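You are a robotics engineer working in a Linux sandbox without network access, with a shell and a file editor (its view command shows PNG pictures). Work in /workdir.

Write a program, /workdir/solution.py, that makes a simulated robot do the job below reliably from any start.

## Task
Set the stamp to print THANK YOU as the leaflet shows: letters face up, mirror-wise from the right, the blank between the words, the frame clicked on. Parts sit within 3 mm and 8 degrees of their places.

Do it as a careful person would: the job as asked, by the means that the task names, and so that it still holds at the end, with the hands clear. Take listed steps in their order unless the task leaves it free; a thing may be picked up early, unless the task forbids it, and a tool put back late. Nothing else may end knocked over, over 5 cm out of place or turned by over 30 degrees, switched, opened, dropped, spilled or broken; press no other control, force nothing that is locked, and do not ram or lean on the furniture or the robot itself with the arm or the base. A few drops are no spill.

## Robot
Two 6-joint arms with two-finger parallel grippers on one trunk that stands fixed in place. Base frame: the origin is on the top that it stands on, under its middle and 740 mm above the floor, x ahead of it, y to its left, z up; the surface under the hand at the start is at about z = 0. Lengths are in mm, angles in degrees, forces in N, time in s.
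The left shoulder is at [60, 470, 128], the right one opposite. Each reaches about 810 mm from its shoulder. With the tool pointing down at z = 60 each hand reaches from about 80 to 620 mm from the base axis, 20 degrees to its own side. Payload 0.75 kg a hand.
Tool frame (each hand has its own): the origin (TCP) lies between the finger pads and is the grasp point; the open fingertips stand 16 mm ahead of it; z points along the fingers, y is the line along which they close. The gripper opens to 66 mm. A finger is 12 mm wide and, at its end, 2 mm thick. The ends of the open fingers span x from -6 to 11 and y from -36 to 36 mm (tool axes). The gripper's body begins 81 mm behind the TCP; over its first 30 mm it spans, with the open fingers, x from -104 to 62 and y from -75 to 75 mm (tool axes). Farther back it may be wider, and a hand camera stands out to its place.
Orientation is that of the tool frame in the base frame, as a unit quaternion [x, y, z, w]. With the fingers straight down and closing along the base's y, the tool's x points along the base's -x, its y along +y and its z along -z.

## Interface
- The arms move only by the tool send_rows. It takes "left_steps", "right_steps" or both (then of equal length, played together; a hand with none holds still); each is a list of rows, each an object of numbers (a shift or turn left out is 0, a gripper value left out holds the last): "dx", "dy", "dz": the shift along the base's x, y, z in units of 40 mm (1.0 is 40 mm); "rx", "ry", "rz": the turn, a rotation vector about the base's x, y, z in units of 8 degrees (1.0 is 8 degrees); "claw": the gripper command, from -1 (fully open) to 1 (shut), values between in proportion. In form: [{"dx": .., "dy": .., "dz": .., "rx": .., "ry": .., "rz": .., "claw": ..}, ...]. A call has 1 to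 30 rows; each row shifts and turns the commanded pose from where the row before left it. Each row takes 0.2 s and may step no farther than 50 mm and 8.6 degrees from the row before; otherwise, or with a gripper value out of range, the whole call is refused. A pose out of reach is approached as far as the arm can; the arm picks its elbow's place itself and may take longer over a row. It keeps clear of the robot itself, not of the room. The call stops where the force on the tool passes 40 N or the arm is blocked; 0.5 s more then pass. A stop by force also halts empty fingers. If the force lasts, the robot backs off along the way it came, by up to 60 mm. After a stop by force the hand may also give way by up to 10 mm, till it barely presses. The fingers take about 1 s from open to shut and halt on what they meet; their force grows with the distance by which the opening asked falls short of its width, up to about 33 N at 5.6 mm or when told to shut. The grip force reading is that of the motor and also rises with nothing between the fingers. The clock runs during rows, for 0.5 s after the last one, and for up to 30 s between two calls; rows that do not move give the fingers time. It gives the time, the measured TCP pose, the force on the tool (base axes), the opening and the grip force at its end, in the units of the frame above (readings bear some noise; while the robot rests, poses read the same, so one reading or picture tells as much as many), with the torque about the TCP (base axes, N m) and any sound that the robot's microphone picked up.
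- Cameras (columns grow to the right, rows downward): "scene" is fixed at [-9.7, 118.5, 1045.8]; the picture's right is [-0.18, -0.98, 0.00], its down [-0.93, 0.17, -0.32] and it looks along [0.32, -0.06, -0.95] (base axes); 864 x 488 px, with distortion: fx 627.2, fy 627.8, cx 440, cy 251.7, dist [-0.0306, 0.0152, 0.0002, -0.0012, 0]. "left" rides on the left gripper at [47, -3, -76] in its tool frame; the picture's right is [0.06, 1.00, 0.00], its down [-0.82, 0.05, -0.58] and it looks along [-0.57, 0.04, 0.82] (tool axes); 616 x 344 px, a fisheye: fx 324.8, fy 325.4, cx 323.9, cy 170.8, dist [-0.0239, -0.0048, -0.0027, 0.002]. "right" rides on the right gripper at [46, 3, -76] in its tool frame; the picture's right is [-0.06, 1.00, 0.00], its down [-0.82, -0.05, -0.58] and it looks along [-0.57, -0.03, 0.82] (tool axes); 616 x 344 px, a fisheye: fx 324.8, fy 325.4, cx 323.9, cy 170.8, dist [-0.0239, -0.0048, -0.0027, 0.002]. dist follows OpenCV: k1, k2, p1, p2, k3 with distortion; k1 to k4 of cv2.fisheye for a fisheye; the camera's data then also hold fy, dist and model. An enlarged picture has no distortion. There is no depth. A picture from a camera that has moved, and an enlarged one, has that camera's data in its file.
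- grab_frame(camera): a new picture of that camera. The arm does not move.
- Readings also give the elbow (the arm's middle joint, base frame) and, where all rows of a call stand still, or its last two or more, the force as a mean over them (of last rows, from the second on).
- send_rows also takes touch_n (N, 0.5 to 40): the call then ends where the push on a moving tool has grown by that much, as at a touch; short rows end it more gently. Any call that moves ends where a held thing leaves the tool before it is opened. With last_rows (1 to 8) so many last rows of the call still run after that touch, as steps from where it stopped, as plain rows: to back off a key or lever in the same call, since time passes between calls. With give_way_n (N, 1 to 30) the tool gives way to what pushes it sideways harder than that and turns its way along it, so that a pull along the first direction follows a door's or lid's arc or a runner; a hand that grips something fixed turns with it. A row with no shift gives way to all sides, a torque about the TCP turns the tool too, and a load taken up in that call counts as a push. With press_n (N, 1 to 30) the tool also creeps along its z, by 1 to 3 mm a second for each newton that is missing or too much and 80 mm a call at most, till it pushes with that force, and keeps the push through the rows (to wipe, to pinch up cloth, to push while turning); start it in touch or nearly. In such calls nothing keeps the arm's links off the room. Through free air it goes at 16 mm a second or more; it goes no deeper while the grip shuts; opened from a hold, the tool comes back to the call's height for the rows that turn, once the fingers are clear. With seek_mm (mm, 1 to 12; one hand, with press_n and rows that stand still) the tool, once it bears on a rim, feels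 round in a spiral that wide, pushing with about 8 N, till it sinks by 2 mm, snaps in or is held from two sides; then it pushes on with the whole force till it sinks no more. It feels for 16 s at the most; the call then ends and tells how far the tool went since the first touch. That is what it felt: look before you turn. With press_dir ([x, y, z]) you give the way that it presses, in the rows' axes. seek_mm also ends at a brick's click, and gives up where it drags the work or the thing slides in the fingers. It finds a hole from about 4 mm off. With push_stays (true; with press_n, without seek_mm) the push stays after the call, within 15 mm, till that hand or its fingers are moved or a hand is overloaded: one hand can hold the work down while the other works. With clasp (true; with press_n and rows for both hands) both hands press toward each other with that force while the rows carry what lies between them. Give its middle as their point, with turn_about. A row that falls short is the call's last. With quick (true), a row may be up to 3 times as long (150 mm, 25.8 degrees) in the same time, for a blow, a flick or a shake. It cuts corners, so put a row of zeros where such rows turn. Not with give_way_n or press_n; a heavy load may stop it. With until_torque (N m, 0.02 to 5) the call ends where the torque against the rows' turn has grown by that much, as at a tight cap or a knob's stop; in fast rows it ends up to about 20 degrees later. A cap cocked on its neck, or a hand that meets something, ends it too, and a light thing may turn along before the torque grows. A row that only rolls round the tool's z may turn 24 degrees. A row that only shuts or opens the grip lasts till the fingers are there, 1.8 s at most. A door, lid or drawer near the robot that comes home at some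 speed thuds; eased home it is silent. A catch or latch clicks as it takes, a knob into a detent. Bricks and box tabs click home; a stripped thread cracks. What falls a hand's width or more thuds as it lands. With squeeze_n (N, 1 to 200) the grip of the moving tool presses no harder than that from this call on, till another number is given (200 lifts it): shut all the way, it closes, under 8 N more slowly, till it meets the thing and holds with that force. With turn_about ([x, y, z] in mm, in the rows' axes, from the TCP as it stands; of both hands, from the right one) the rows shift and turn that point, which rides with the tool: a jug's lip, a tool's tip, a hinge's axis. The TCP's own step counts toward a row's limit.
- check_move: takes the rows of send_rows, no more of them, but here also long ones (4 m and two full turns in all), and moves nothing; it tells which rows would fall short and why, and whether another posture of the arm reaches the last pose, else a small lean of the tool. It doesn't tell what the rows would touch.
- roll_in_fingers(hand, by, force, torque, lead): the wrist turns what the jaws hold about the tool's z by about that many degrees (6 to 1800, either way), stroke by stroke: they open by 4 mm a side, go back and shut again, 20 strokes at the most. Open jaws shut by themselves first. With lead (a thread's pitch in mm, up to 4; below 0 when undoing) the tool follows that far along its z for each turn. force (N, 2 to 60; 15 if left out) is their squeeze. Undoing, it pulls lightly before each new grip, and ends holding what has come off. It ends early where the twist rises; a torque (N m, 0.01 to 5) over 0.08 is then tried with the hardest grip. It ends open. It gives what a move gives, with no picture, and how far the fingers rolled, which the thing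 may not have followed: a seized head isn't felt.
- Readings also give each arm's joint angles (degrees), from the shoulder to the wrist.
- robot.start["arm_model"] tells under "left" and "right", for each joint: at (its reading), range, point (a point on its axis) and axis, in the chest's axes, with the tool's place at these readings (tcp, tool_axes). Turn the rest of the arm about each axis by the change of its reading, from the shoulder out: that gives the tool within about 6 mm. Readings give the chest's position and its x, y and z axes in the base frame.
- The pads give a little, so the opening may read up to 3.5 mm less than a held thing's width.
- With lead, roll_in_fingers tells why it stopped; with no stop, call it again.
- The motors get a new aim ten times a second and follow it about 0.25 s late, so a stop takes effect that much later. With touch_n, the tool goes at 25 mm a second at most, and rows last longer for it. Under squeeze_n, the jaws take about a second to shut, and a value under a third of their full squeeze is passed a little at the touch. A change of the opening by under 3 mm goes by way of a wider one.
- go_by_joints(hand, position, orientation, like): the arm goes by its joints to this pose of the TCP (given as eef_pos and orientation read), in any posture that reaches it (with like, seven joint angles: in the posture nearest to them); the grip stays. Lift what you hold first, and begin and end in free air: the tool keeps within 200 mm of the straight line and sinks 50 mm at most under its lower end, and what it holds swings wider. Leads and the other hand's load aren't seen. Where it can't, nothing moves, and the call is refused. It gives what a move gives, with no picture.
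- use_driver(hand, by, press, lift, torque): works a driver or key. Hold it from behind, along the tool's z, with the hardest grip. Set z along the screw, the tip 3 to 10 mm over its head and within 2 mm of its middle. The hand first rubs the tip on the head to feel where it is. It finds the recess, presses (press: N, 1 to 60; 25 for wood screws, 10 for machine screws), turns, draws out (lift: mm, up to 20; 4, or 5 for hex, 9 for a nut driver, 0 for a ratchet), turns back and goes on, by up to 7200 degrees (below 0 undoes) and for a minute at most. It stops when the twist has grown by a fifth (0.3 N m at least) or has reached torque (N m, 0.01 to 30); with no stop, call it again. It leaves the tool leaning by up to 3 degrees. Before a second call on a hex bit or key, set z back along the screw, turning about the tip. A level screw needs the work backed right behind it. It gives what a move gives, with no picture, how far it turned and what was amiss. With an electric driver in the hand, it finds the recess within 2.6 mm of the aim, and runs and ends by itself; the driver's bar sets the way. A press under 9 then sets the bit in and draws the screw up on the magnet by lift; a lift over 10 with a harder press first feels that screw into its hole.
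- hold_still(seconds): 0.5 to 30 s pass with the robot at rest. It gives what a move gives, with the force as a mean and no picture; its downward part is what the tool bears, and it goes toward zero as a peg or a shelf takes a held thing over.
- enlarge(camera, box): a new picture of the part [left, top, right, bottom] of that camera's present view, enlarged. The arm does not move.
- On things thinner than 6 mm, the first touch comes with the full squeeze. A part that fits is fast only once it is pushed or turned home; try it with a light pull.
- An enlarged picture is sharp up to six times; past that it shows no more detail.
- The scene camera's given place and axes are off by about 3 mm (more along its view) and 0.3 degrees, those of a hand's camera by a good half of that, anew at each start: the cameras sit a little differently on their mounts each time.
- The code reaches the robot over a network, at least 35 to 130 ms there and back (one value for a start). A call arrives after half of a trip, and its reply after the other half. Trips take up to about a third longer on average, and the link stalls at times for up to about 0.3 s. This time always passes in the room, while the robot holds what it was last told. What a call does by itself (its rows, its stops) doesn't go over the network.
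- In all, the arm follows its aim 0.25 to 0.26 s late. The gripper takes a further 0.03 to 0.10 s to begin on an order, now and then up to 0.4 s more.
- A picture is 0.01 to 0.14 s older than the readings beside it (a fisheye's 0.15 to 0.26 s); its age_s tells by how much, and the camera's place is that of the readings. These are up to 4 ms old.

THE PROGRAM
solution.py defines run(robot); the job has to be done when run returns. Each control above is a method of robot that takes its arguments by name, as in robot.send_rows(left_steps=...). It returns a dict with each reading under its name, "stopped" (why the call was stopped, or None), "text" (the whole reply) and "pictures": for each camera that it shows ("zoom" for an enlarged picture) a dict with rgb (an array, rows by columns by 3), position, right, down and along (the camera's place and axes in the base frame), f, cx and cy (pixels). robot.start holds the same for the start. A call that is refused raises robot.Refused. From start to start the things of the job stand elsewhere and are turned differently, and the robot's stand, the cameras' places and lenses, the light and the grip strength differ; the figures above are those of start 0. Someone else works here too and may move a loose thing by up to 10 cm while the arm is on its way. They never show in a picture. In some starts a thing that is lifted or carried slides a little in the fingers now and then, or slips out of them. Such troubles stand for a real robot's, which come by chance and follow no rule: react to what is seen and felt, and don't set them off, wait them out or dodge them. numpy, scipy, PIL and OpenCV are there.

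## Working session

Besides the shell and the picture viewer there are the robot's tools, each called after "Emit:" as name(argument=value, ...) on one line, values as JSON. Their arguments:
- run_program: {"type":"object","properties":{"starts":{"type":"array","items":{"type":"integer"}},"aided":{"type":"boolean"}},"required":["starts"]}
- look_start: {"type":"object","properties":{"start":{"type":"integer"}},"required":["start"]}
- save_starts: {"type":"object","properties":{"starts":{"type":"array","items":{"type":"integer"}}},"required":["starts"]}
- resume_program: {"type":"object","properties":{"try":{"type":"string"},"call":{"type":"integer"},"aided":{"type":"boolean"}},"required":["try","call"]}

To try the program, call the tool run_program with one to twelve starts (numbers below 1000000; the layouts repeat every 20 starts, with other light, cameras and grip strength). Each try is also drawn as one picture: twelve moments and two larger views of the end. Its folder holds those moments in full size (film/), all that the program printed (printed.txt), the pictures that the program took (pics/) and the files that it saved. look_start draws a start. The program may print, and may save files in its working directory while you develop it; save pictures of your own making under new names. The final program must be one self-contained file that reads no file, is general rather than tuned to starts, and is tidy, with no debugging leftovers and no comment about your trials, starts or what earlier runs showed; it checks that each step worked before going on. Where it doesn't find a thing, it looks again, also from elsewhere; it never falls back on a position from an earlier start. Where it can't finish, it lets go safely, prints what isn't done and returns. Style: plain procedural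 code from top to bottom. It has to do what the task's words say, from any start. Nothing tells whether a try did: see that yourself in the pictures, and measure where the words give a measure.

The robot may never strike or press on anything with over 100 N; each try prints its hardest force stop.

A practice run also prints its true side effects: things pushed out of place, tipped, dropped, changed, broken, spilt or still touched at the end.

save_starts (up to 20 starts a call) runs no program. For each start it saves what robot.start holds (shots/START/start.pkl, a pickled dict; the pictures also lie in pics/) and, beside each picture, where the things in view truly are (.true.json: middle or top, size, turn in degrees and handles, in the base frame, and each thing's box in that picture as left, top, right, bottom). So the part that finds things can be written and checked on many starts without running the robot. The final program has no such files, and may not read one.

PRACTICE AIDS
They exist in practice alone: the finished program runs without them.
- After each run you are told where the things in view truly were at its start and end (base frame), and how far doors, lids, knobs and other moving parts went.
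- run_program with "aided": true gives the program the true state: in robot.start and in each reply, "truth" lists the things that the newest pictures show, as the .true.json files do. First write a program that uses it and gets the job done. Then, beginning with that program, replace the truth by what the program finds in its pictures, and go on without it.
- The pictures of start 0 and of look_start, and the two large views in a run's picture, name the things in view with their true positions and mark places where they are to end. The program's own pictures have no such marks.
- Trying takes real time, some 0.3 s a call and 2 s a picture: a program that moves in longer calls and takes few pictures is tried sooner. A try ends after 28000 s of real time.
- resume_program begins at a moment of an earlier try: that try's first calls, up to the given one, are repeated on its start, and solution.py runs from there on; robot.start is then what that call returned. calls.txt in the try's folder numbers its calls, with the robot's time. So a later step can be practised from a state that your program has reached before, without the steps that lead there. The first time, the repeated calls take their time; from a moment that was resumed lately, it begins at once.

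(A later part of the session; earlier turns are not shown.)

Emit:
run_program(starts=[4], aided=true)

```text
start 4: the program ran to its end; ended at 70 s after 164 calls; force stops 0; side effects: none; picture: runs/003_start4/film.png
truly, at the start (base frame, mm): letter holder middle [282.0, -25.0, 25.0], turned -90.0 degrees; letter t block middle [88.0, -111.0, 15.0], turned -133.0 degrees; letter h block middle [392.0, 157.0, 24.0], turned -157.0 degrees; letter a block middle [377.0, -182.0, 24.0], turned 171.0 degrees; letter n block middle [177.0, 215.0, 15.0], turned 122.0 degrees; letter k block middle [448.0, -222.0, 24.0], turned 164.0 degrees; blank spacer block middle [187.0, -75.0, 13.0], turned 134.0 degrees; letter y block middle [182.0, 42.0, 10.0], turned 90.0 degrees; letter o block middle [449.0, -155.0, 24.0], turned -166.0 degrees; letter u block middle [360.0, 308.0, 15.0], turned 33.0 degrees; retaining frame middle [385.0, -25.0, 20.0], turned -90.0 degrees; letter s block middle [275.0, 235.0, 24.0], turned -99.0 degrees; letter l block middle [340.0, -235.0, 24.0], turned 94.0 degrees; letter e block middle [275.0, -285.0, 24.0], turned -84.0 degrees; stamp project board middle [340.0, -25.0, 9.0], turned -90.0 degrees; stamp leaflet middle [608.0, -91.0, 133.0], turned -92.0 degrees
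truly, at the end (base frame, mm): letter holder middle [282.0, -25.0, 25.0], turned -90.0 degrees; letter t block middle [88.0, -111.0, 15.0], turned -133.0 degrees; letter h block middle [392.0, 157.0, 24.0], turned -157.0 degrees; letter a block middle [377.0, -182.0, 24.0], turned 171.0 degrees; letter n block middle [177.0, 215.0, 15.0], turned 122.0 degrees; letter k block middle [448.0, -222.0, 24.0], turned 164.0 degrees; blank spacer block middle [187.0, -75.0, 13.0], turned 134.0 degrees; letter y block middle [182.0, 42.0, 10.0], turned 90.0 degrees; letter o block middle [449.0, -155.0, 24.0], turned -166.0 degrees; letter u block middle [360.0, 308.0, 15.0], turned 33.0 degrees; retaining frame middle [385.0, -25.0, 20.0], turned -90.0 degrees; stamp project board middle [340.0, -25.0, 9.0], turned -90.0 degrees; letter l block middle [340.0, -235.0, 24.0], turned 94.0 degrees; letter s block middle [275.0, 235.0, 24.0], turned -99.0 degrees; letter e block middle [275.0, -285.0, 24.0], turned -84.0 degrees; stamp leaflet middle [608.0, -91.0, 133.0], turned -92.0 degrees
] 14.8 None
step2 49.4 [291.  -25.   70.7] err [-3.3 -5.3 -7.3] [-2.5 -0.1  0.2] [-1.6, -4.0, -1.7] 14.8 None
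step2 50.2 [291.  -25.   71.4] err [-3.3 -5.4 -7.8] [-2.6 -0.2  0.2] [-2.5, -1.7, -1.9] 14.8 None
step2 51.0 [291.  -25.   72.1] err [-3.2 -5.7 -8.2] [-2.8 -0.   0.2] [-1.5, -2.5, -2.0] 14.8 None
step2 51.8 [291.  -25.   72.8] err [-3.2 -5.6 -8.7] [-2.6 -0.   0.2] [-0.5, 0.2, -2.1] 14.8 None
step2 52.6 [291.  -25.   73.5] err [-3.4 -5.9 -9.1] [-2.8 -0.   0.2] [-0.3, -1.6, -2.3] 14.8 None
step2 53.5 [291.  -25.   74.2] err [-3.4 -5.8 -9.6] [-2.8 -0.   0.2] [0.0, -1.4, -2.3] 14.8 None
step2 54.3 [291.  -25.   74.9] err [ -3.3  -5.7 -10.1] [-2.8 -0.   0.2] [0.1, 1.0, -2.5] 14.8 None
step2 55.1 [291.  -25.   75.6] err [ -3.5  -6.5 -10.5] [-2.8  0.1  0.2] [0.5, -0.7, -2.1] 14.8 None
step2 55.9 [291.  -25.   74.9] err [-3.5 -6.5 -9.6] [-2.8  0.1  0.2] [1.3, 2.0, -2.1] 14.8 None
step2 56.7 [291.  -25.   74.2] err [-3.3 -6.1 -8.7] [-2.8 -0.   0.2] [2.5, 3.0, -1.2] 14.8 None
step2 57.5 [291.  -25.   73.5] err [-3.2 -5.6 -8. ] [-2.8 -0.   0.2] [0.6, 2.1, -0.8] 14.8 None
step2 58.3 [291.  -25.   72.8] err [-3.  -5.3 -7.2] [-2.6 -0.2  0.2] [0.9, 1.2, -0.3] 14.8 None
step2 59.1 [291.  -25.   72.1] err [-3.  -5.2 -6.4] [-2.5 -0.1  0.2] [0.3, 1.0, -0.5] 14.8 None
step2 59.9 [291.  -25.   71.4] err [-2.7 -4.7 -5.7] [-2.3 -0.2  0.2] [1.8, 4.0, 0.3] 14.8 None
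step2 60.7 [291.  -25.   70.7] err [-2.7 -4.6 -5. ] [-2.3 -0.2  0.2] [0.8, 1.6, -0.3] 14.8 None
step2 61.6 [291. -25.  70.] err [-2.7 -4.6 -4.2] [-2.3 -0.2  0.2] [0.0, 0.0, -0.2] 14.8 None
step2 62.4 [291.  -25.   69.3] err [-2.4 -4.2 -3.4] [-2.1 -0.3  0.2] [1.8, 3.1, 0.4] 14.8 None
step2 63.2 [291.  -25.   68.6] err [-2.2 -3.8 -2.8] [-2.  -0.4  0.2] [1.2, 1.5, 0.7] 14.8 None
step2 64.0 [291.  -25.   67.9] err [-2.1 -3.5 -2.1] [-1.9 -0.4  0.2] [-0.3, 0.7, 1.2] 14.8 None
step2 64.8 [291.  -25.   67.2] err [-2.1 -3.5 -1.9] [-1.9 -0.4  0.2] [1.5, 5.2, 1.3] 14.8 None
step2 65.6 [291.  -25.   67.9] err [-1.9 -3.5 -2.7] [-1.9 -0.4  0.2] [1.4, 3.7, 0.5] 14.8 None
step2 66.5 [291.  -25.   68.6] err [-2.  -3.6 -3.5] [-1.9 -0.4  0.2] [1.6, 3.1, 0.1] 14.8 None
step2 67.3 [291.  -25.   69.3] err [-2.  -3.6 -4.2] [-1.9 -0.4  0.2] [1.4, 3.3, 0.9] 14.8 None
step2 68.1 [291. -25.  70.] err [-2.2 -3.9 -4.8] [-2.  -0.4  0.2] [1.8, 2.2, -0.5] 14.8 None
shut 69.1 [291. -25.  70.] err [-2.4 -3.8 -4.8] [-1.9 -0.3  0.2] [0.3, 1.6, 0.5] 0.0 None
shut 69.9 [291. -25.  70.] err [-2.4 -3.8 -4.8] [-1.9 -0.3  0.2] [0.8, 1.5, 0.3] 0.0 None
```

```bash
cd /workdir; ls runs; cat runs/*start4/printed.txt; ls runs/*start4/pics | wc -l
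```

```text
002_start3
003_start4
top 2.6 [200 -25 150] err [ 0.3 -4.1 -0.2] [-0.4 -0.3 -0.6] [-2.7, -7.8, -1.0] 65.9 None
above 5.7 [291. -25.  90.] err [-0.1 -7.3 -0.1] [-1.9 -0.3  0.2] [-3.4, -7.5, -0.6] 65.9 None
above 7.1 [291. -25.  70.] err [ 0.7 -4.6  0.1] [-1.5 -0.5  0.2] [1.8, 1.1, 2.8] 14.8 None
still 9.5 [291. -25.  70.] err [ 0.4 -4.8 -0.4] [-1.6 -0.5  0.2] [1.8, 1.7, 1.0] 14.8 None
step0 10.3 [291.7 -25.   70. ] err [-0.4 -4.7 -0.3] [-1.6 -0.5  0.2] [-0.6, -2.2, -0.3] 14.8 None
step0 11.1 [292.4 -25.   70. ] err [-1.1 -5.3 -0.9] [-1.8 -0.3  0.2] [-3.6, -5.6, -0.6] 14.8 None
step0 11.9 [293.1 -25.   70. ] err [-1.9 -5.4 -0.9] [-1.8 -0.3  0.2] [-1.6, -4.4, -0.5] 14.8 None
step0 12.7 [293.8 -25.   70. ] err [-2.5 -5.3 -0.8] [-1.8 -0.3  0.2] [-2.9, -4.5, 0.0] 14.8 None
step0 13.5 [294.5 -25.   70. ] err [-3.2 -5.3 -0.8] [-1.8 -0.3  0.2] [-2.9, -6.4, -0.3] 14.8 None
step0 14.3 [295.2 -25.   70. ] err [-3.8 -5.2 -0.8] [-1.8 -0.3  0.2] [-3.6, -5.2, -0.3] 14.8 None
step0 15.2 [295.9 -25.   70. ] err [-4.4 -5.  -0.7] [-1.9 -0.4  0.2] [-4.0, -6.9, -0.1] 14.8 None
step0 16.0 [296.6 -25.   70. ] err [-5.  -4.9 -0.7] [-1.9 -0.4  0.2] [-4.3, -6.4, 0.3] 14.8 None
step0 16.8 [295.9 -25.   70. ] err [-4.2 -4.8 -0.7] [-1.9 -0.4  0.2] [-3.8, -6.9, -0.8] 14.8 None
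step0 17.6 [295.2 -25.   70. ] err [-3.8 -4.9 -0.7] [-1.9 -0.4  0.2] [-2.6, -7.2, 0.1] 14.8 None
step0 18.4 [294.5 -25.   70. ] err [-3.2 -5.2 -0.6] [-1.9 -0.4  0.2] [-3.2, -5.1, -0.8] 14.8 None
step0 19.2 [293.8 -25.   70. ] err [-2.5 -5.2 -0.6] [-1.9 -0.4  0.2] [-1.2, -3.5, 1.0] 14.8 None
step0 20.1 [293.1 -25.   70. ] err [-1.8 -5.1 -0.6] [-1.9 -0.4  0.2] [-0.8, -1.5, 0.6] 14.8 None
step0 20.9 [292.4 -25.   70. ] err [-1.  -4.9 -0.7] [-1.9 -0.4  0.2] [-0.4, -0.9, -0.1] 14.8 None
step0 21.7 [291.7 -25.   70. ] err [-0.4 -4.9 -0.7] [-1.9 -0.4  0.2] [-0.2, -1.1, 1.6] 14.8 None
step0 22.5 [291. -25.  70.] err [ 0.3 -4.8 -0.8] [-1.9 -0.4  0.2] [1.2, 1.3, 0.9] 14.8 None
step0 23.3 [290.3 -25.   70. ] err [ 0.6 -4.2 -1. ] [-1.9 -0.4 -0. ] [1.1, 1.2, 0.8] 14.8 None
step0 24.1 [289.6 -25.   70. ] err [ 1.1 -4.1 -1.6] [-1.8 -0.5 -0. ] [1.6, 2.7, 1.5] 14.8 None
step0 24.9 [288.9 -25.   70. ] err [ 1.6 -4.1 -1.7] [-1.9 -0.4 -0. ] [2.9, 2.5, 0.2] 14.8 None
step0 25.8 [288.2 -25.   70. ] err [ 1.  -3.9 -2. ] [-1.9 -0.4 -0. ] [2.0, 3.4, 0.3] 14.8 None
step0 26.6 [288.9 -25.   70. ] err [ 0.2 -4.  -2.1] [-1.9 -0.4 -0. ] [2.6, 3.6, 0.7] 14.8 None
step0 27.4 [289.6 -25.   70. ] err [-0.5 -4.  -2.1] [-1.9 -0.4 -0. ] [1.1, 2.4, 0.3] 14.8 None
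step0 28.2 [290.3 -25.   70. ] err [-1.3 -4.  -2.2] [-1.9 -0.4 -0. ] [0.9, 1.7, 0.6] 14.8 None
step0 29.0 [291. -25.  70.] err [-2.  -4.  -2.2] [-1.9 -0.4 -0. ] [0.1, -0.2, -0.3] 14.8 None
step1 29.8 [291.  -24.3  70. ] err [-2.  -4.7 -2.2] [-1.9 -0.4 -0. ] [0.3, 0.4, -0.7] 14.8 None
step1 30.6 [291.  -23.6  70. ] err [-2.2 -5.8 -2.2] [-2.  -0.4 -0. ] [-2.0, -4.7, -0.9] 14.8 None
step1 31.4 [291.  -22.9  70. ] err [-2.2 -6.4 -2.1] [-2.  -0.4 -0. ] [-2.7, -5.6, 0.9] 14.8 None
step1 32.3 [291.  -22.2  70. ] err [-2.2 -7.  -2.1] [-2.  -0.4 -0. ] [-3.2, -5.5, -0.8] 14.8 None
step1 33.1 [291.  -21.5  70. ] err [-2.  -6.7 -1.4] [-1.9 -0.4 -0. ] [-3.2, -6.9, -0.5] 14.8 None
step1 33.9 [291.  -20.8  70. ] err [-1.6 -6.9 -0.5] [-1.9 -0.4 -0. ] [-3.4, -6.4, -0.3] 14.8 None
step1 34.7 [291.  -20.1  70. ] err [-1.3 -6.8 -0.9] [-1.9 -0.4 -0. ] [-4.8, -7.2, -0.3] 14.8 None
step1 35.5 [291.  -19.4  70. ] err [-1.2 -7.1 -1.1] [-1.9 -0.4 -0. ] [-3.4, -7.6, -1.4] 14.8 None
step1 36.3 [291.  -20.1  70. ] err [-1.2 -6.4 -1.1] [-2.  -0.4 -0. ] [-2.7, -5.9, -0.2] 14.8 None
step1 37.2 [291.  -20.8  70. ] err [-1.2 -5.6 -1. ] [-2.  -0.4 -0. ] [-2.2, -5.7, -0.2] 14.8 None
step1 38.0 [291.  -21.5  70. ] err [-0.9 -4.5 -1.1] [-1.9 -0.4 -0. ] [0.0, 0.1, 1.1] 14.8 None
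step1 38.8 [291.  -22.2  70. ] err [-0.9 -3.6 -1.1] [-1.8 -0.3 -0. ] [0.6, 1.4, 0.9] 14.8 None
step1 39.6 [291.  -22.9  70. ] err [-1.1 -3.3 -1.9] [-1.9 -0.4 -0. ] [1.7, 3.6, 0.9] 14.8 None
step1 40.4 [291.  -23.6  70. ] err [-1.2 -2.8 -2.4] [-1.9 -0.4  0.2] [3.0, 4.6, 2.0] 14.8 None
step1 41.2 [291.  -24.3  70. ] err [-1.9 -3.4 -3.8] [-2.1 -0.3  0.2] [2.2, 4.9, 0.2] 14.8 None
step1 42.0 [291. -25.  70.] err [-2.1 -3.1 -5.1] [-2.3 -0.3  0.2] [2.3, 5.7, 0.2] 14.8 None
step1 42.9 [291.  -25.7  70. ] err [-2.3 -2.8 -5.5] [-2.2 -0.2  0.2] [2.4, 5.9, -0.6] 14.8 None
step1 43.7 [291.  -26.4  70. ] err [-2.5 -2.5 -6.4] [-2.3 -0.2  0.2] [2.9, 5.6, 0.2] 14.8 None
step1 44.5 [291.  -27.1  70. ] err [-2.9 -2.5 -7.2] [-2.4 -0.2  0.2] [3.6, 6.8, 0.5] 14.8 None
step1 45.3 [291.  -27.8  70. ] err [-3.5 -3.  -8.7] [-2.6 -0.   0.2] [4.2, 7.4, -0.2] 14.8 None
step1 46.1 [291.  -27.1  70. ] err [-3.5 -3.7 -8.6] [-2.6 -0.2  0.2] [1.3, 2.4, -0.5] 14.8 None
step1 47.0 [291.  -26.4  70. ] err [-3.4 -4.3 -8.4] [-2.6 -0.2  0.2] [0.7, 2.4, -1.9] 14.8 None
step1 47.8 [291.  -25.7  70. ] err [-3.5 -5.3 -8.3] [-2.8 -0.   0.2] [-0.9, -2.8, -1.8] 14.8 None
step1 48.6 [291. -25.  70.] err [-3.4 -6.1 -8.1] [-2.6 -0.   0.2] [-1.0, -2.2, -1.5] 14.8 None
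step2 49.4 [291.  -25.   70.7] err [-3.3 -5.3 -7.3] [-2.5 -0.1  0.2] [-1.6, -4.0, -1.7] 14.8 None
step2 50.2 [291.  -25.   71.4] err [-3.3 -5.4 -7.8] [-2.6 -0.2  0.2] [-2.5, -1.7, -1.9] 14.8 None
step2 51.0 [291.  -25.   72.1] err [-3.2 -5.7 -8.2] [-2.8 -0.   0.2] [-1.5, -2.5, -2.0] 14.8 None
step2 51.8 [291.  -25.   72.8] err [-3.2 -5.6 -8.7] [-2.6 -0.   0.2] [-0.5, 0.2, -2.1] 14.8 None
step2 52.6 [291.  -25.   73.5] err [-3.4 -5.9 -9.1] [-2.8 -0.   0.2] [-0.3, -1.6, -2.3] 14.8 None
step2 53.5 [291.  -25.   74.2] err [-3.4 -5.8 -9.6] [-2.8 -0.   0.2] [0.0, -1.4, -2.3] 14.8 None
step2 54.3 [291.  -25.   74.9] err [ -3.3  -5.7 -10.1] [-2.8 -0.   0.2] [0.1, 1.0, -2.5] 14.8 None
step2 55.1 [291.  -25.   75.6] err [ -3.5  -6.5 -10.5] [-2.8  0.1  0.2] [0.5, -0.7, -2.1] 14.8 None
step2 55.9 [291.  -25.   74.9] err [-3.5 -6.5 -9.6] [-2.8  0.1  0.2] [1.3, 2.0, -2.1] 14.8 None
step2 56.7 [291.  -25.   74.2] err [-3.3 -6.1 -8.7] [-2.8 -0.   0.2] [2.5, 3.0, -1.2] 14.8 None
step2 57.5 [291.  -25.   73.5] err [-3.2 -5.6 -8. ] [-2.8 -0.   0.2] [0.6, 2.1, -0.8] 14.8 None
step2 58.3 [291.  -25.   72.8] err [-3.  -5.3 -7.2] [-2.6 -0.2  0.2] [0.9, 1.2, -0.3] 14.8 None
step2 59.1 [291.  -25.   72.1] err [-3.  -5.2 -6.4] [-2.5 -0.1  0.2] [0.3, 1.0, -0.5] 14.8 None
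step2 59.9 [291.  -25.   71.4] err [-2.7 -4.7 -5.7] [-2.3 -0.2  0.2] [1.8, 4.0, 0.3] 14.8 None
step2 60.7 [291.  -25.   70.7] err [-2.7 -4.6 -5. ] [-2.3 -0.2  0.2] [0.8, 1.6, -0.3] 14.8 None
step2 61.6 [291. -25.  70.] err [-2.7 -4.6 -4.2] [-2.3 -0.2  0.2] [0.0, 0.0, -0.2] 14.8 None
step2 62.4 [291.  -25.   69.3] err [-2.4 -4.2 -3.4] [-2.1 -0.3  0.2] [1.8, 3.1, 0.4] 14.8 None
step2 63.2 [291.  -25.   68.6] err [-2.2 -3.8 -2.8] [-2.  -0.4  0.2] [1.2, 1.5, 0.7] 14.8 None
step2 64.0 [291.  -25.   67.9] err [-2.1 -3.5 -2.1] [-1.9 -0.4  0.2] [-0.3, 0.7, 1.2] 14.8 None
step2 64.8 [291.  -25.   67.2] err [-2.1 -3.5 -1.9] [-1.9 -0.4  0.2] [1.5, 5.2, 1.3] 14.8 None
step2 65.6 [291.  -25.   67.9] err [-1.9 -3.5 -2.7] [-1.9 -0.4  0.2] [1.4, 3.7, 0.5] 14.8 None
step2 66.5 [291.  -25.   68.6] err [-2.  -3.6 -3.5] [-1.9 -0.4  0.2] [1.6, 3.1, 0.1] 14.8 None
step2 67.3 [291.  -25.   69.3] err [-2.  -3.6 -4.2] [-1.9 -0.4  0.2] [1.4, 3.3, 0.9] 14.8 None
step2 68.1 [291. -25.  70.] err [-2.2 -3.9 -4.8] [-2.  -0.4  0.2] [1.8, 2.2, -0.5] 14.8 None
shut 69.1 [291. -25.  70.] err [-2.4 -3.8 -4.8] [-1.9 -0.3  0.2] [0.3, 1.6, 0.5] 0.0 None
shut 69.9 [291. -25.  70.] err [-2.4 -3.8 -4.8] [-1.9 -0.3  0.2] [0.8, 1.5, 0.3] 0.0 None
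176
```

```bash
cd /workdir; ls runs/003_start4; ls runs/003_start4/pics | grep png | head -20 | tr '\n' ' '; python3 -c "
import cv2, numpy as np, glob
fs=sorted(glob.glob('runs/003_start4/pics/*.png'))[3:]
def L(i):
    a=cv2.imread(fs[i]); print(fs[i],a.shape); o=np.zeros((616,616,3),np.uint8); a=a[:616,:616]; o[:a.shape[0],:a.shape[1]]=a; return o
cv2.imwrite('v/a.png',np.vstack([np.hstack([L(4),L(5),L(7)]),np.hstack([L(8),L(9),L(-1)])]))
"
```

```text
calls.txt
film
film.png
log.pkl
pics
printed.txt
solution.py
000_left.png 000_right.png 000_scene.png 001_zoom.png 002_zoom.png 003_zoom.png 004_zoom.png 006_right.png 007_zoom.png 010_right.png 011_zoom.png 013_right.png 014_zoom.png 017_zoom.png 019_zoom.png 022_zoom.png 024_zoom.png 026_zoom.png 028_zoom.png 030_zoom.png runs/003_start4/pics/006_right.png (344, 616, 3)
runs/003_start4/pics/007_zoom.png (616, 616, 3)
runs/003_start4/pics/011_zoom.png (616, 616, 3)
runs/003_start4/pics/013_right.png (344, 616, 3)
runs/003_start4/pics/014_zoom.png (616, 616, 3)
runs/003_start4/pics/176_zoom.png (616, 616, 3)
```

View /workdir/v/a.png

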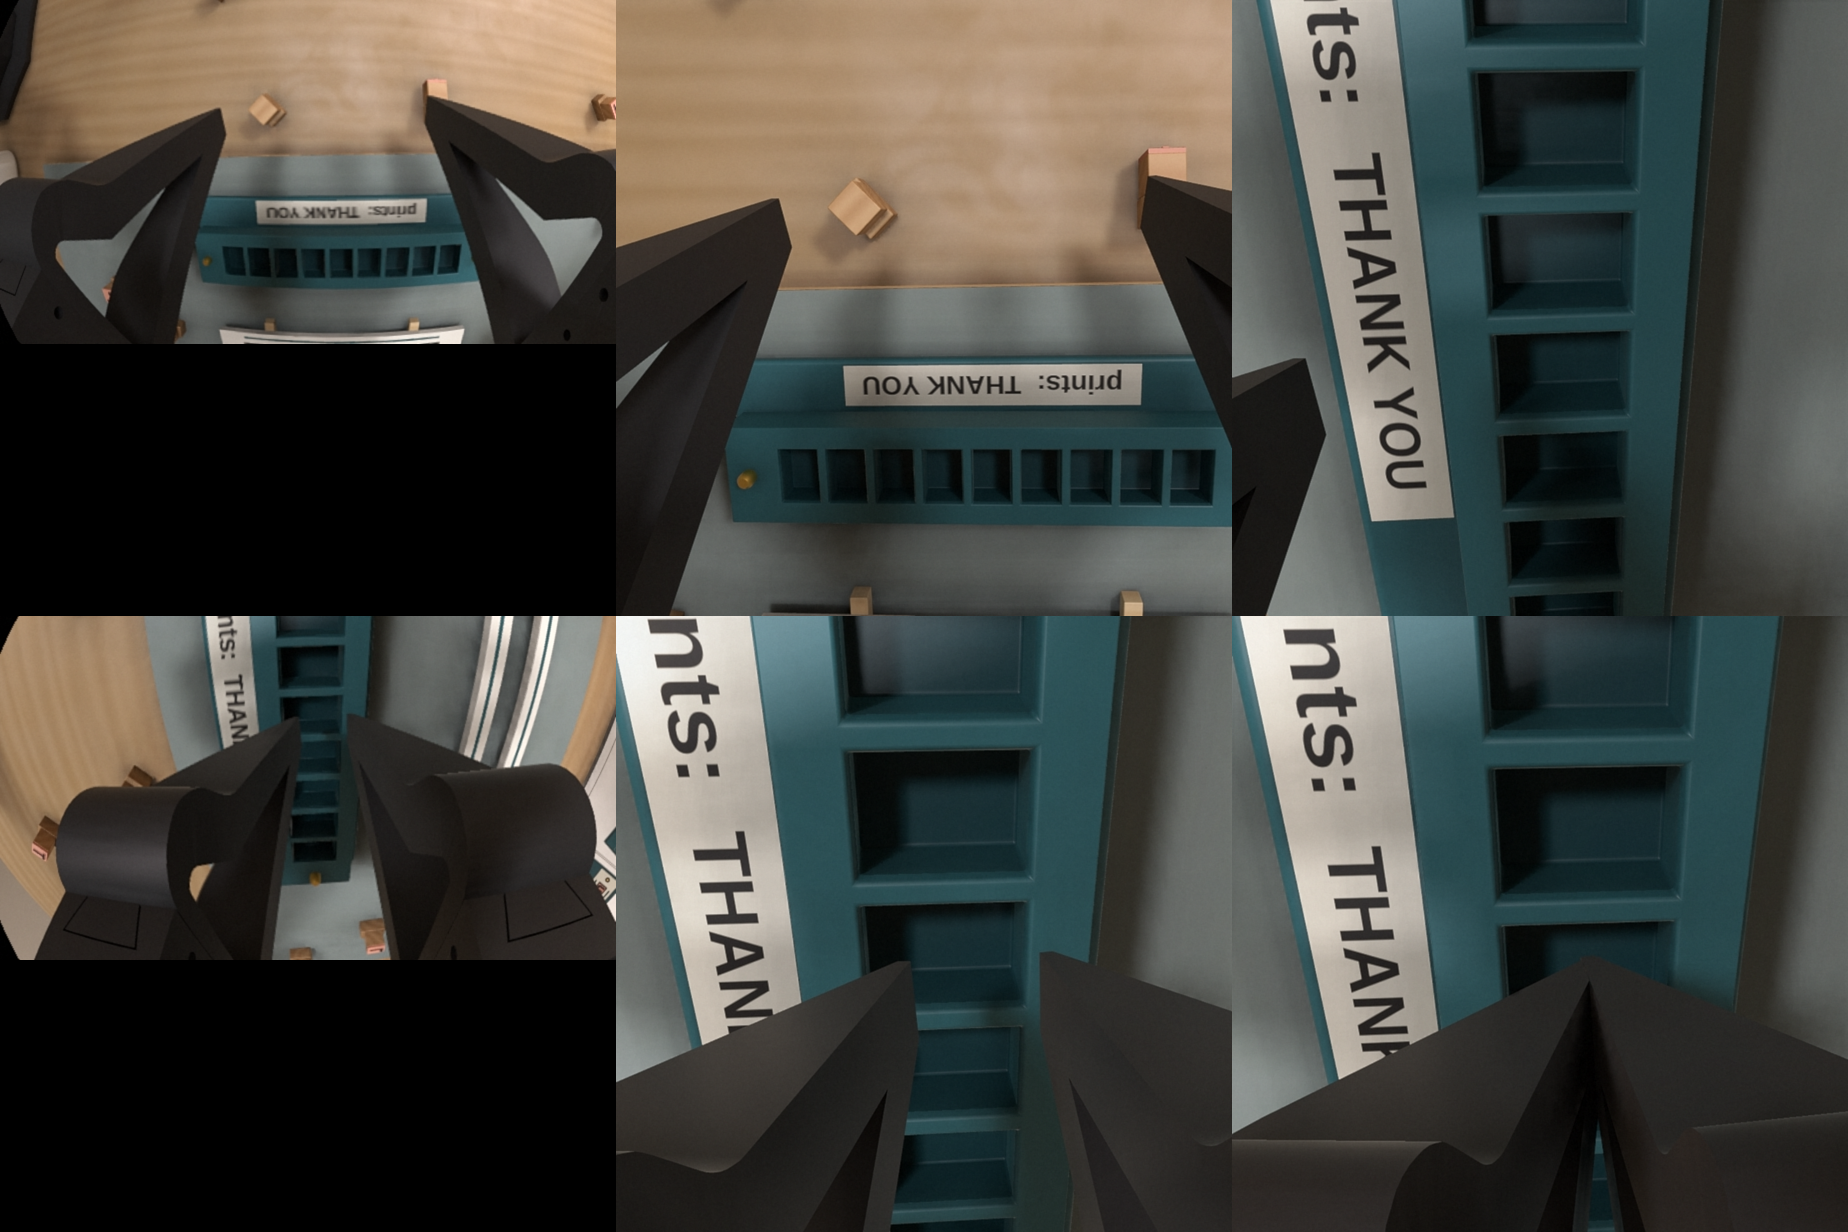

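```bash
cd /workdir; mkdir -p dev; cat > dev/kin.py <<'EOF'
import numpy as np
from scipy.spatial.transform import Rotation as Rot
J=[0,1,3,4,5,6]
def fk(m,q):
    R=np.eye(3); t=np.zeros(3); ax=[]; pt=[]
    for k,j in enumerate(J):
        a=np.array(m['axis'][j]); a=a/np.linalg.norm(a); p=np.array(m['point'][j])
        ax.append(R@a); pt.append(R@p+t)
        Q=Rot.from_rotvec(a*np.radians(q[k]-m['at'][j])).as_matrix()
        t=R@(p-Q@p)+t; R=R@Q
    P=R@np.array(m['tcp'])+t
    Jm=np.array([np.r_[np.cross(a,P-p),a] for a,p in zip(ax,pt)]).T
    return P+[0,0,128], R@np.array(m['tool_axes']).T, Jm
def ik(m,p,R,q):
    q=np.array(q,float)
    for i in range(30):
        P,Q,Jm=fk(m,q)
        e=np.r_[p-P,Rot.from_matrix(R@Q.T).as_rotvec()]
        d=np.degrees(np.linalg.solve(Jm,e)); q+=d*min(1,20/abs(d).max())
        if abs(d).max()<1e-4: break
    return q
EOF
cat > dev/a1.py <<'EOF'
import pickle,numpy as np,sys
sys.path.insert(0,'dev'); from kin import *
np.set_printoptions(precision=2,suppress=True,linewidth=200)
m=pickle.load(open('shots/4/start.pkl','rb'))['arm_model']['right']
log=pickle.load(open('runs/003_start4/log.pkl','rb'))
for e in log:
    if e[0]=='pic': continue
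    tag,p,R,r=e
    q=np.array(r['right_joint angles'])[J]
    P,Q,_=fk(m,q)
    qc=ik(m,p,R,q)
    qm=ik(m,np.array(r['right_eef_pos']),Rot.from_quat(r['right_orientation']).as_matrix(),q)
    print(tag,q,'cmd-q',qc-q,'fkerr',P-r['right_eef_pos'])
EOF
python3 dev/a1.py | awk 'NR<6 || NR%2==0'
```

```text
top [61.5 30.4 65.9 26.1 98.  62.6] cmd-q [ 0.17  0.98 -1.49  0.37  0.57 -0.33] fkerr [ 0.09 -0.14  0.48]
above [ 62.7  31.4  70.9  -1.2  79.2 152.7] cmd-q [-0.13  0.19 -0.42  1.22 -1.31 -0.19] fkerr [-0.07  0.27 -0.28]
above [ 62.7  32.6  72.6  -1.2  75.8 152.8] cmd-q [-0.13  0.01  0.07  1.23 -1.11 -0.29] fkerr [0.37 0.09 0.35]
still [ 62.7  32.6  72.7  -1.2  75.8 152.8] cmd-q [-0.13  0.01 -0.03  1.23 -1.11 -0.29] fkerr [ 0.44 -0.14  0.35]
step0 [ 62.7  32.6  72.7  -1.2  75.8 152.8] cmd-q [-0.2   0.07 -0.15  1.23 -1.06 -0.36] fkerr [ 0.54 -0.24  0.25]
step0 [ 62.7  32.7  72.7  -1.2  76.  152.8] cmd-q [-0.27  0.04 -0.27  1.23 -1.21 -0.43] fkerr [ 0.18 -0.36 -0.01]
step0 [ 62.7  32.7  72.6  -1.2  76.  152.8] cmd-q [-0.41  0.17 -0.4   1.23 -1.11 -0.57] fkerr [0.4  0.08 0.39]
step0 [ 62.7  32.8  72.6  -1.2  76.  152.8] cmd-q [-0.55  0.21 -0.63  1.23 -1.01 -0.71] fkerr [ 0.26 -0.11 -0.48]
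step0 [ 62.7  32.9  72.4  -1.2  76.2 152.8] cmd-q [-0.69  0.24 -0.67  1.23 -1.11 -0.85] fkerr [ 0.14 -0.26 -0.43]
step0 [ 62.7  32.9  72.3  -1.2  76.2 152.8] cmd-q [-0.55  0.11 -0.33  1.23 -1.21 -0.71] fkerr [0.56 0.17 0.06]
step0 [ 62.7  32.9  72.3  -1.2  76.3 152.8] cmd-q [-0.41 -0.03 -0.1   1.23 -1.41 -0.57] fkerr [ 0.5   0.16 -0.03]
step0 [ 62.7  32.9  72.3  -1.2  76.3 152.8] cmd-q [-0.27 -0.16  0.13  1.23 -1.51 -0.43] fkerr [ 0.4  -0.14  0.07]
step0 [ 62.7  32.9  72.3  -1.2  76.2 152.9] cmd-q [-0.13 -0.29  0.37  1.23 -1.51 -0.39] fkerr [0.66 0.07 0.16]
step0 [ 62.9  32.9  72.4  -1.2  76.  153.1] cmd-q [-0.19 -0.43  0.49  1.23 -1.4  -0.45] fkerr [-0.18  0.37  0.45]
step0 [ 63.   32.9  72.5  -1.2  76.  153.3] cmd-q [-0.14 -0.56  0.62  1.23 -1.5  -0.5 ] fkerr [0.33 0.13 0.35]
step0 [ 63.   32.9  72.6  -1.2  75.9 153.3] cmd-q [-0.29 -0.43  0.29  1.23 -1.3  -0.65] fkerr [ 0.36  0.11 -0.05]
step0 [ 63.1  32.9  72.6  -1.2  75.9 153.3] cmd-q [-0.53 -0.29  0.07  1.23 -1.21 -0.79] fkerr [-0.31  0.51  0.05]
step1 [ 63.1  32.9  72.6  -1.2  76.1 153.3] cmd-q [-0.45 -0.04 -0.38  1.23 -1.22 -0.72] fkerr [-0.42  0.29  0.07]
step1 [ 63.1  32.9  72.5  -1.2  76.1 153.3] cmd-q [-0.38  0.22 -0.73  1.23 -1.03 -0.64] fkerr [-0.2   0.52  0.46]
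step1 [ 63.1  33.1  71.9  -1.2  76.5 153.3] cmd-q [-0.31  0.28 -0.58  1.23 -1.24 -0.57] fkerr [-0.2   0.19  0.14]
step1 [ 63.1  33.4  71.4  -1.2  76.6 153.3] cmd-q [-0.24  0.24 -0.53  1.22 -1.14 -0.5 ] fkerr [0.2  0.56 0.62]
step1 [ 63.1  33.5  71.4  -1.2  76.7 153.3] cmd-q [-0.31 -0.12 -0.08  1.23 -1.44 -0.57] fkerr [-0.01  0.06 -0.34]
step1 [ 63.1  33.5  71.4  -1.2  76.6 153.3] cmd-q [-0.38 -0.38  0.37  1.23 -1.53 -0.64] fkerr [-0.15 -0.23 -0.25]
step1 [ 63.1  33.5  71.6  -1.2  76.4 153.3] cmd-q [-0.45 -0.64  0.62  1.23 -1.52 -0.72] fkerr [0.03 0.13 0.04]
step1 [ 63.1  33.5  72.2  -1.2  76.1 153.3] cmd-q [-0.53 -0.89  0.47  1.23 -1.41 -0.79] fkerr [ 0.07  0.16 -0.26]
step1 [ 63.1  33.4  72.5  -1.2  76.  153.3] cmd-q [-0.6  -1.05  0.61  1.23 -1.49 -0.86] fkerr [0.01 0.05 0.42]
step1 [ 63.1  33.4  73.1  -1.2  75.8 153.3] cmd-q [-0.68 -1.3   0.44  1.23 -1.48 -0.94] fkerr [-0.02 -0.07 -0.25]
step1 [ 63.1  33.4  73.1  -1.2  75.8 153.3] cmd-q [-0.6  -1.05  0.01  1.23 -1.29 -0.86] fkerr [-0.12 -0.17 -0.55]
step1 [ 63.1  33.3  73.   -1.2  75.9 153.3] cmd-q [-0.53 -0.69 -0.33  1.23 -1.21 -0.79] fkerr [0.   0.47 0.51]
step2 [ 63.1  33.3  72.7  -1.3  76.2 153.3] cmd-q [-0.53 -0.77 -0.18  1.33 -1.29 -0.79] fkerr [0.41 0.   0.33]
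step2 [ 63.1  33.3  72.6  -1.3  76.4 153.3] cmd-q [-0.53 -0.85 -0.22  1.33 -1.26 -0.79] fkerr [0.22 0.02 0.35]
step2 [ 63.1  33.3  72.6  -1.3  76.5 153.3] cmd-q [-0.53 -0.93 -0.37  1.33 -1.14 -0.79] fkerr [ 0.26 -0.09 -0.14]
step2 [ 63.1  33.3  72.6  -1.3  76.8 153.3] cmd-q [-0.53 -1.   -0.51  1.33 -1.22 -0.79] fkerr [-0.11 -0.33 -0.59]
step2 [ 63.1  33.2  72.5  -1.3  76.6 153.3] cmd-q [-0.53 -0.83 -0.27  1.33 -1.24 -0.79] fkerr [0.28 0.43 0.33]
step2 [ 63.1  33.2  72.5  -1.3  76.5 153.3] cmd-q [-0.53 -0.75 -0.12  1.33 -1.36 -0.79] fkerr [ 0.13 -0.06  0.22]
step2 [ 63.1  33.2  72.5  -1.3  76.3 153.3] cmd-q [-0.53 -0.67  0.02  1.33 -1.39 -0.79] fkerr [ 0.14 -0.04  0.09]
step2 [ 63.1  33.2  72.5  -1.3  76.2 153.3] cmd-q [-0.53 -0.59  0.17  1.33 -1.51 -0.79] fkerr [ 0.3   0.18 -0.02]
step2 [ 63.1  33.2  72.5  -1.3  75.9 153.3] cmd-q [-0.53 -0.52  0.31  1.33 -1.42 -0.79] fkerr [ 0.27  0.31 -0.05]
step2 [ 63.1  33.2  72.6  -1.3  75.6 153.3] cmd-q [-0.53 -0.44  0.34  1.33 -1.34 -0.79] fkerr [ 0.41  0.51 -0.08]
step2 [ 63.1  33.2  72.7  -1.3  75.6 153.3] cmd-q [-0.53 -0.52  0.11  1.33 -1.12 -0.79] fkerr [ 0.09  0.17 -0.37]
step2 [ 63.1  33.2  72.7  -1.3  75.7 153.3] cmd-q [-0.53 -0.59 -0.03  1.33 -1.01 -0.79] fkerr [ 0.14  0.16 -0.46]
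shut [ 63.1  33.1  72.7  -1.2  75.7 153.3] cmd-q [-0.53 -0.49 -0.03  1.23 -1.01 -0.79] fkerr [0.08 0.31 0.4 ]
```

```bash
cd /workdir; cat > dev/util.py <<'EOF'
import numpy as np, cv2, json, pickle
from scipy.spatial.transform import Rotation as Rot
np.set_printoptions(precision=2,suppress=True,linewidth=200)
def loadpic(path):
    p=json.load(open(path.replace('.png','.json'))); p={k:(np.array(v) if isinstance(v,list) else v) for k,v in p.items()}
    p['rgb']=cv2.imread(path)[:,:,::-1].copy(); return p
def proj(p,X):
    X=np.asarray(X,float)-p['position']
    c=np.stack([X@p['right'],X@p['down'],X@p['along']],-1)
    return np.stack([p['f']*c[...,0]/c[...,2]+p['cx'],p['f']*c[...,1]/c[...,2]+p['cy']],-1)
def ray(p,uv):
    return p['right']*(uv[0]-p['cx'])/p['f']+p['down']*(uv[1]-p['cy'])/p['f']+p['along']
def hit(p,uv,z):
    d=ray(p,uv); return p['position']+d*(z-p['position'][2])/d[2]
def rz(a): return Rot.from_euler('z',a,degrees=True).as_matrix()
def save(n,rgb): cv2.imwrite(f'/workdir/v/{n}.png',np.ascontiguousarray(rgb[:,:,::-1]))
EOF
cat > dev/a2.py <<'EOF'
import sys; sys.path.insert(0,'dev'); from util import *
p=loadpic('runs/002_start3/pics/007_zoom.png')
R=rz(170); c=np.array([243,44,9.])
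def loc(uv,z): return R.T@(hit(p,uv,z+9)-c)
for z in (24,25,26):
  print(z,[loc(uv,z) for uv in [(75,89),(182,59),(620,272),(508,316)]])
print('bottom of body at z8',loc((508,376),8),loc((620,332),8),loc((75,138),8))
print('label',[loc(uv,8) for uv in [(99,201),(146,186),(393,323),(347,341)]])
print('pins top',loc((142,63),32),loc((543,262),32), 'base',loc((142,80),25),loc((543,283),25))
print('plate',loc((452,410),8),loc((644,340),8),loc((12,157),8))
p=loadpic('runs/003_start4/pics/001_zoom.png'); print(p['f'])
out=[]
for n,cc,z in ((1,[282,-25],34),(2,[282,-25],34),(3,[385,-25],23),(4,[385,-25],23)):
    p=loadpic(f'runs/003_start4/pics/00{n}_zoom.png')
    s=7
    xs=(np.arange(130*s)/s+(-115 if n%2 else -15)); ys=(40-np.arange(80*s)/s)
    X,Y=np.meshgrid(xs,ys); P=np.stack([X,Y,0*X],-1)@rz(-90).T+[cc[0],cc[1],z]
    uv=proj(p,P).astype(np.float32); im=cv2.remap(p['rgb'],uv[...,0],uv[...,1],cv2.INTER_CUBIC)
    for x in range(-110,120,10):
        u=int((x-xs[0])*s); cv2.line(im,(u,0),(u,10),(255,255,0)); cv2.putText(im,str(x),(u-10,22),0,.4,(255,255,0))
    for y in range(-30,40,10):
        v=int((40-y)*s); cv2.line(im,(0,v),(10,v),(255,255,0)); cv2.putText(im,str(y),(12,v+4),0,.4,(255,255,0))
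    out.append(im)
save('a',np.vstack([np.hstack(out[:2]),np.hstack(out[2:])]))
EOF
python3 dev/a2.py
```

```text
24 [array([-109.41,   -6.87,   24.  ]), array([-109.07,   33.66,   24.  ]), array([98.01, 33.18, 24.  ]), array([98.18, -6.98, 24.  ])]
25 [array([-107.25,   -8.2 ,   25.  ]), array([-106.92,   32.2 ,   25.  ]), array([99.53, 31.73, 25.  ]), array([99.7 , -8.31, 25.  ])]
26 [array([-105.1 ,   -9.53,   26.  ]), array([-104.76,   30.75,   26.  ]), array([101.05,  30.28,  26.  ]), array([101.22,  -9.64,  26.  ])]
bottom of body at z8 [99.91 -8.42  8.  ] [100.61  31.03   8.  ] [-108.61   -8.07    8.  ]
label [array([-62.87, -28.82,   8.  ]), array([-62.95, -11.92,   8.  ]), array([ 56.77, -12.19,   8.  ]), array([ 57.04, -28.2 ,   8.  ])]
pins top [-97.14  10.45  32.  ] [92.55 10.2  32.  ] base [-99.98  12.1   25.  ] [91.12 11.54 25.  ]
plate [104.44 -31.28   8.  ] [108.19  32.71   8.  ] [-108.44  -31.18    8.  ]
4290.7
```

View /workdir/v/a.png

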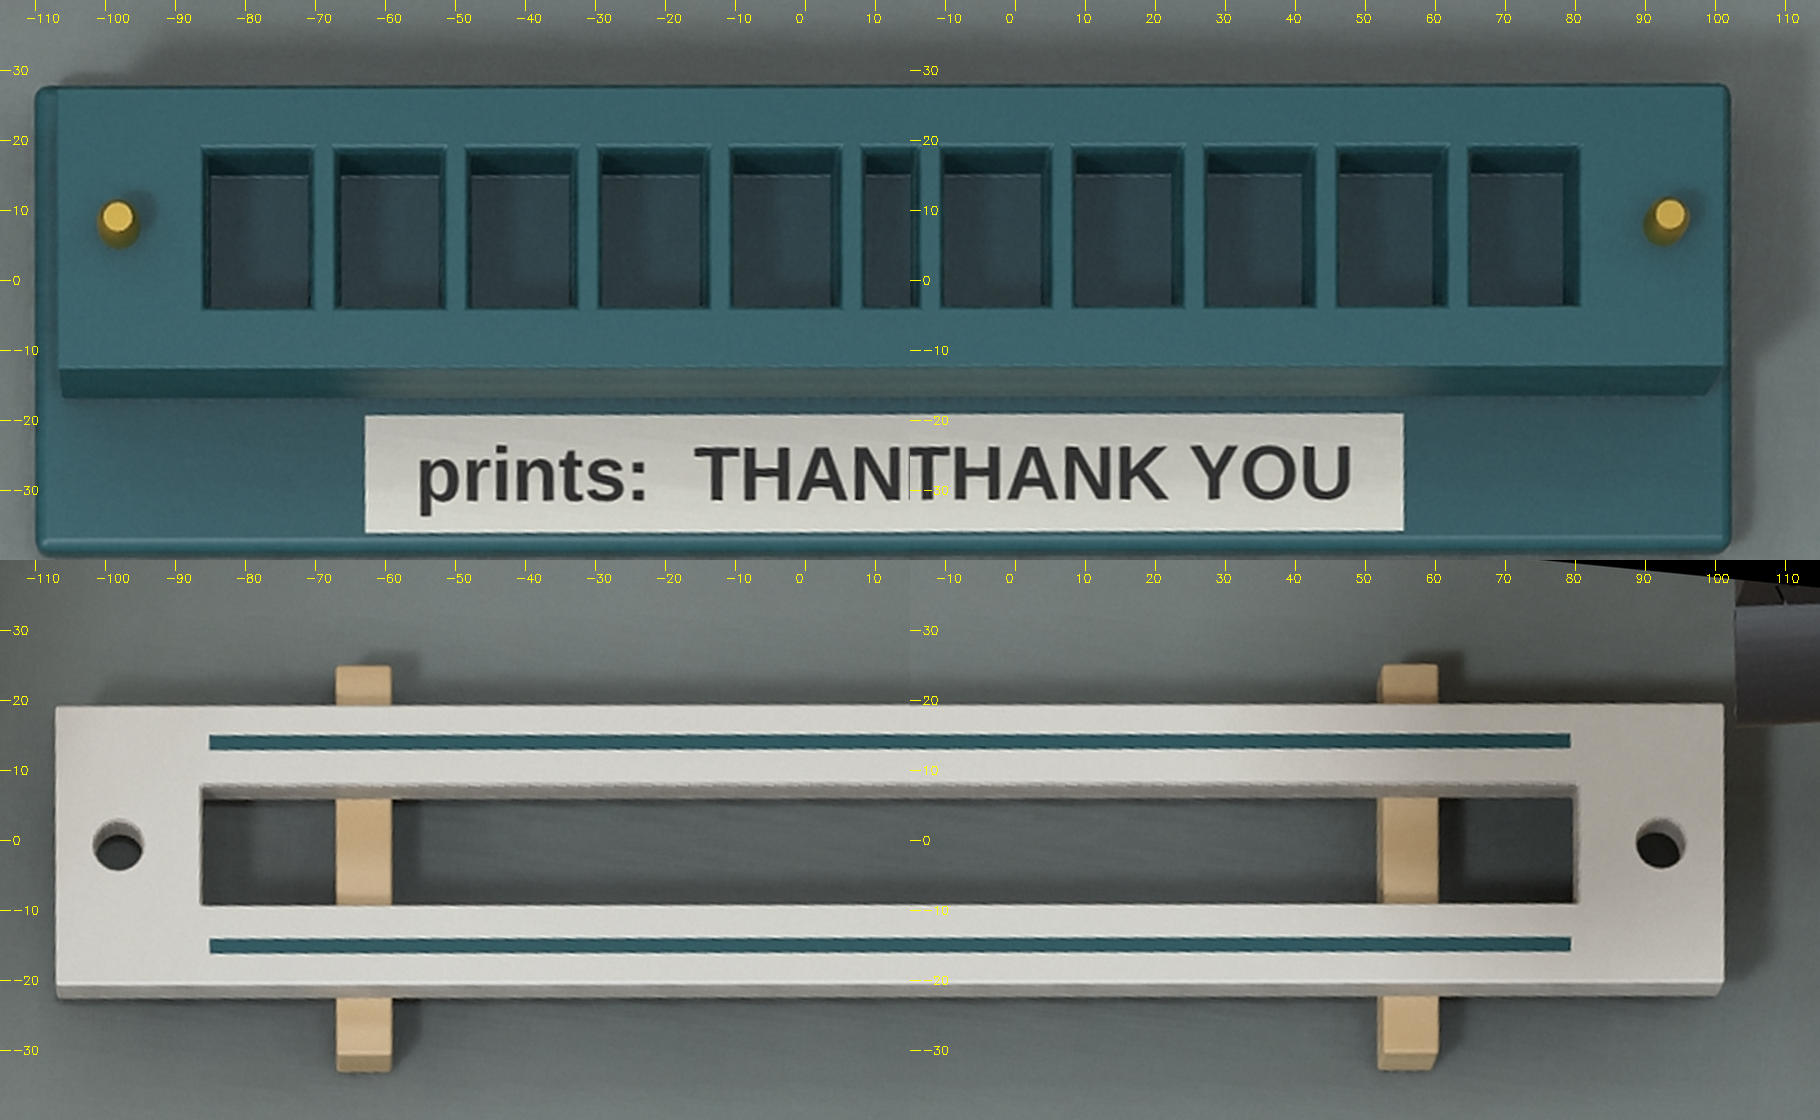

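```bash
cd /workdir; cat > dev/exp_base.py <<'EOF'
import numpy as np, pickle
from scipy.spatial.transform import Rotation as Rot
DOWN=np.diag([-1.,1,-1])
def rz(a): return Rot.from_euler('z',a,degrees=True).as_matrix()
def ry(a): return Rot.from_euler('y',a,degrees=True).as_matrix()
def rx(a): return Rot.from_euler('x',a,degrees=True).as_matrix()
J=[0,1,3,4,5,6]
def fk(m,q):
    R=np.eye(3); t=np.zeros(3); ax=[]; pt=[]
    for k,j in enumerate(J):
        a=np.array(m['axis'][j]); a=a/np.linalg.norm(a); p=np.array(m['point'][j])
        ax.append(R@a); pt.append(R@p+t)
        Q=Rot.from_rotvec(a*np.radians(q[k]-m['at'][j])).as_matrix()
        t=R@(p-Q@p)+t; R=R@Q
    P=R@np.array(m['tcp'])+t
    Jm=np.array([np.r_[np.cross(a,P-p),a] for a,p in zip(ax,pt)]).T
    return P+[0,0,128], Rot.from_matrix(R@np.array(m['tool_axes']).T).as_matrix(), Jm
def ik(m,p,R,q):
    q=np.array(q,float)
    for i in range(30):
        P,Q,Jm=fk(m,q)
        e=np.r_[p-P,Rot.from_matrix(R@Q.T).as_rotvec()]
        d=np.degrees(np.linalg.solve(Jm,e)); q+=d*min(1,20/abs(d).max())
        if abs(d).max()<1e-4: break
    return q
class B: pass
def setup(robot):
    b=B(); b.robot=robot; b.log=[]; b.r=robot.start; b.m=robot.start['arm_model']
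    b.cmd={h:[np.array(robot.start[h+'_eef_pos']),Rot.from_quat(robot.start[h+'_orientation']).as_matrix()] for h in ('left','right')}
    return b
def go(b,h,p,R,tag='',n=None,claw=None,still=0,**kw):
    cmd=b.cmd
    d=np.array(p,float)-cmd[h][0]; w=Rot.from_matrix(R@cmd[h][1].T).as_rotvec(degrees=True)
    n=n or int(max(1,np.ceil(np.linalg.norm(d)/25),np.ceil(np.linalg.norm(w)/8)))
    row=dict(zip(('dx','dy','dz','rx','ry','rz'),map(float,list(d/40/n)+list(w/8/n))))
    if claw is not None: row['claw']=claw
    r=b.robot.send_rows(**{h+'_steps':[row]*n+[{'dx':0.}]*still},**kw)
    cmd[h]=[np.array(p,float),R]; b.r=r
    b.log.append((tag,h,np.array(p,float),R,{k:v for k,v in r.items() if k!='pictures'}))
    if r['stopped']: print(tag,r['text'])
    return r
def pose(b,h): return np.array(b.r[h+'_eef_pos']),Rot.from_quat(b.r[h+'_orientation']).as_matrix()
def qnow(b,h): return ik(b.m[h],*pose(b,h),np.array(b.r[h+'_joint angles'])[J])
def pic(b,h,box=None,tag=''):
    r=b.robot.enlarge(camera=h,box=[int(x) for x in box]) if box is not None else b.robot.grab_frame(camera=h)
    b.log.append(('pic',h,tag,list(r['pictures'].values())[0],r.get('truth')))
def fish(p,X):
    X=np.array(X,float)-p['position']; c=np.array([X@p['right'],X@p['down'],X@p['along']])
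    r=np.hypot(c[0],c[1])
    if p['model']=='fisheye':
        th=np.arctan2(r,c[2]); k=th*(1+sum(d*th**(2*i+2) for i,d in enumerate(p['dist'])))/r
    else: k=1/c[2]
    return np.array([p['f']*c[0]*k+p['cx'],p['fy']*c[1]*k+p['cy']])
EOF
cat dev/exp_base.py > solution.py; cat >> solution.py <<'EOF'
def run(robot):
    b=setup(robot)
    def sweep(h,tag,pics=False):
        q0=qnow(b,h); amp=np.array([1.6,2,1.6,4,2,4])
        for i,s in enumerate([.25,.5,.75,1,.75,.5,.25,0,-.25,-.5,-.75,-1,-.75,-.5,-.25,0,.25,.5,.75,1]):
            P,R,_=fk(b.m[h],q0+amp*s); go(b,h,P,R,tag,still=1)
            if pics and i in (3,7,11,15,19): pic(b,h,[158,0,458,300],tag)
    go(b,'right',[291,-25,110],rz(-90)@DOWN); sweep('right','s1',True)
    go(b,'right',[250,-25,110],rz(0)@DOWN); sweep('right','s2',True)
    go(b,'right',[291,-25,110],rz(90)@DOWN); sweep('right','s3',True)
    go(b,'right',[340,-235,110],rz(4)@DOWN); sweep('right','s4')
    go(b,'right',[340,-235,65],rz(4)@DOWN); pic(b,'right',None); pic(b,'right',[240,20,380,160],'L')
    go(b,'right',[360,-235,80],rz(50)@ry(-20)@DOWN);  pic(b,'right',[220,0,420,200],'L')
    go(b,'right',[340,-235,200],rz(0)@DOWN)
    go(b,'left',[291,-25,110],rz(90)@DOWN); sweep('left','s5',True)
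    sc=robot.start['pictures']['scene']
    for yaw in (90,0,-90):
        go(b,'left',[330,150,200],rz(yaw)@DOWN)
        u=fish(sc,[330,150,270]); pic(b,'scene',[u[0]-110,u[1]-90,u[0]+110,u[1]+90],'grip')
    pickle.dump(b.log,open('log.pkl','wb'))
EOF
```

```text
(no output)
```

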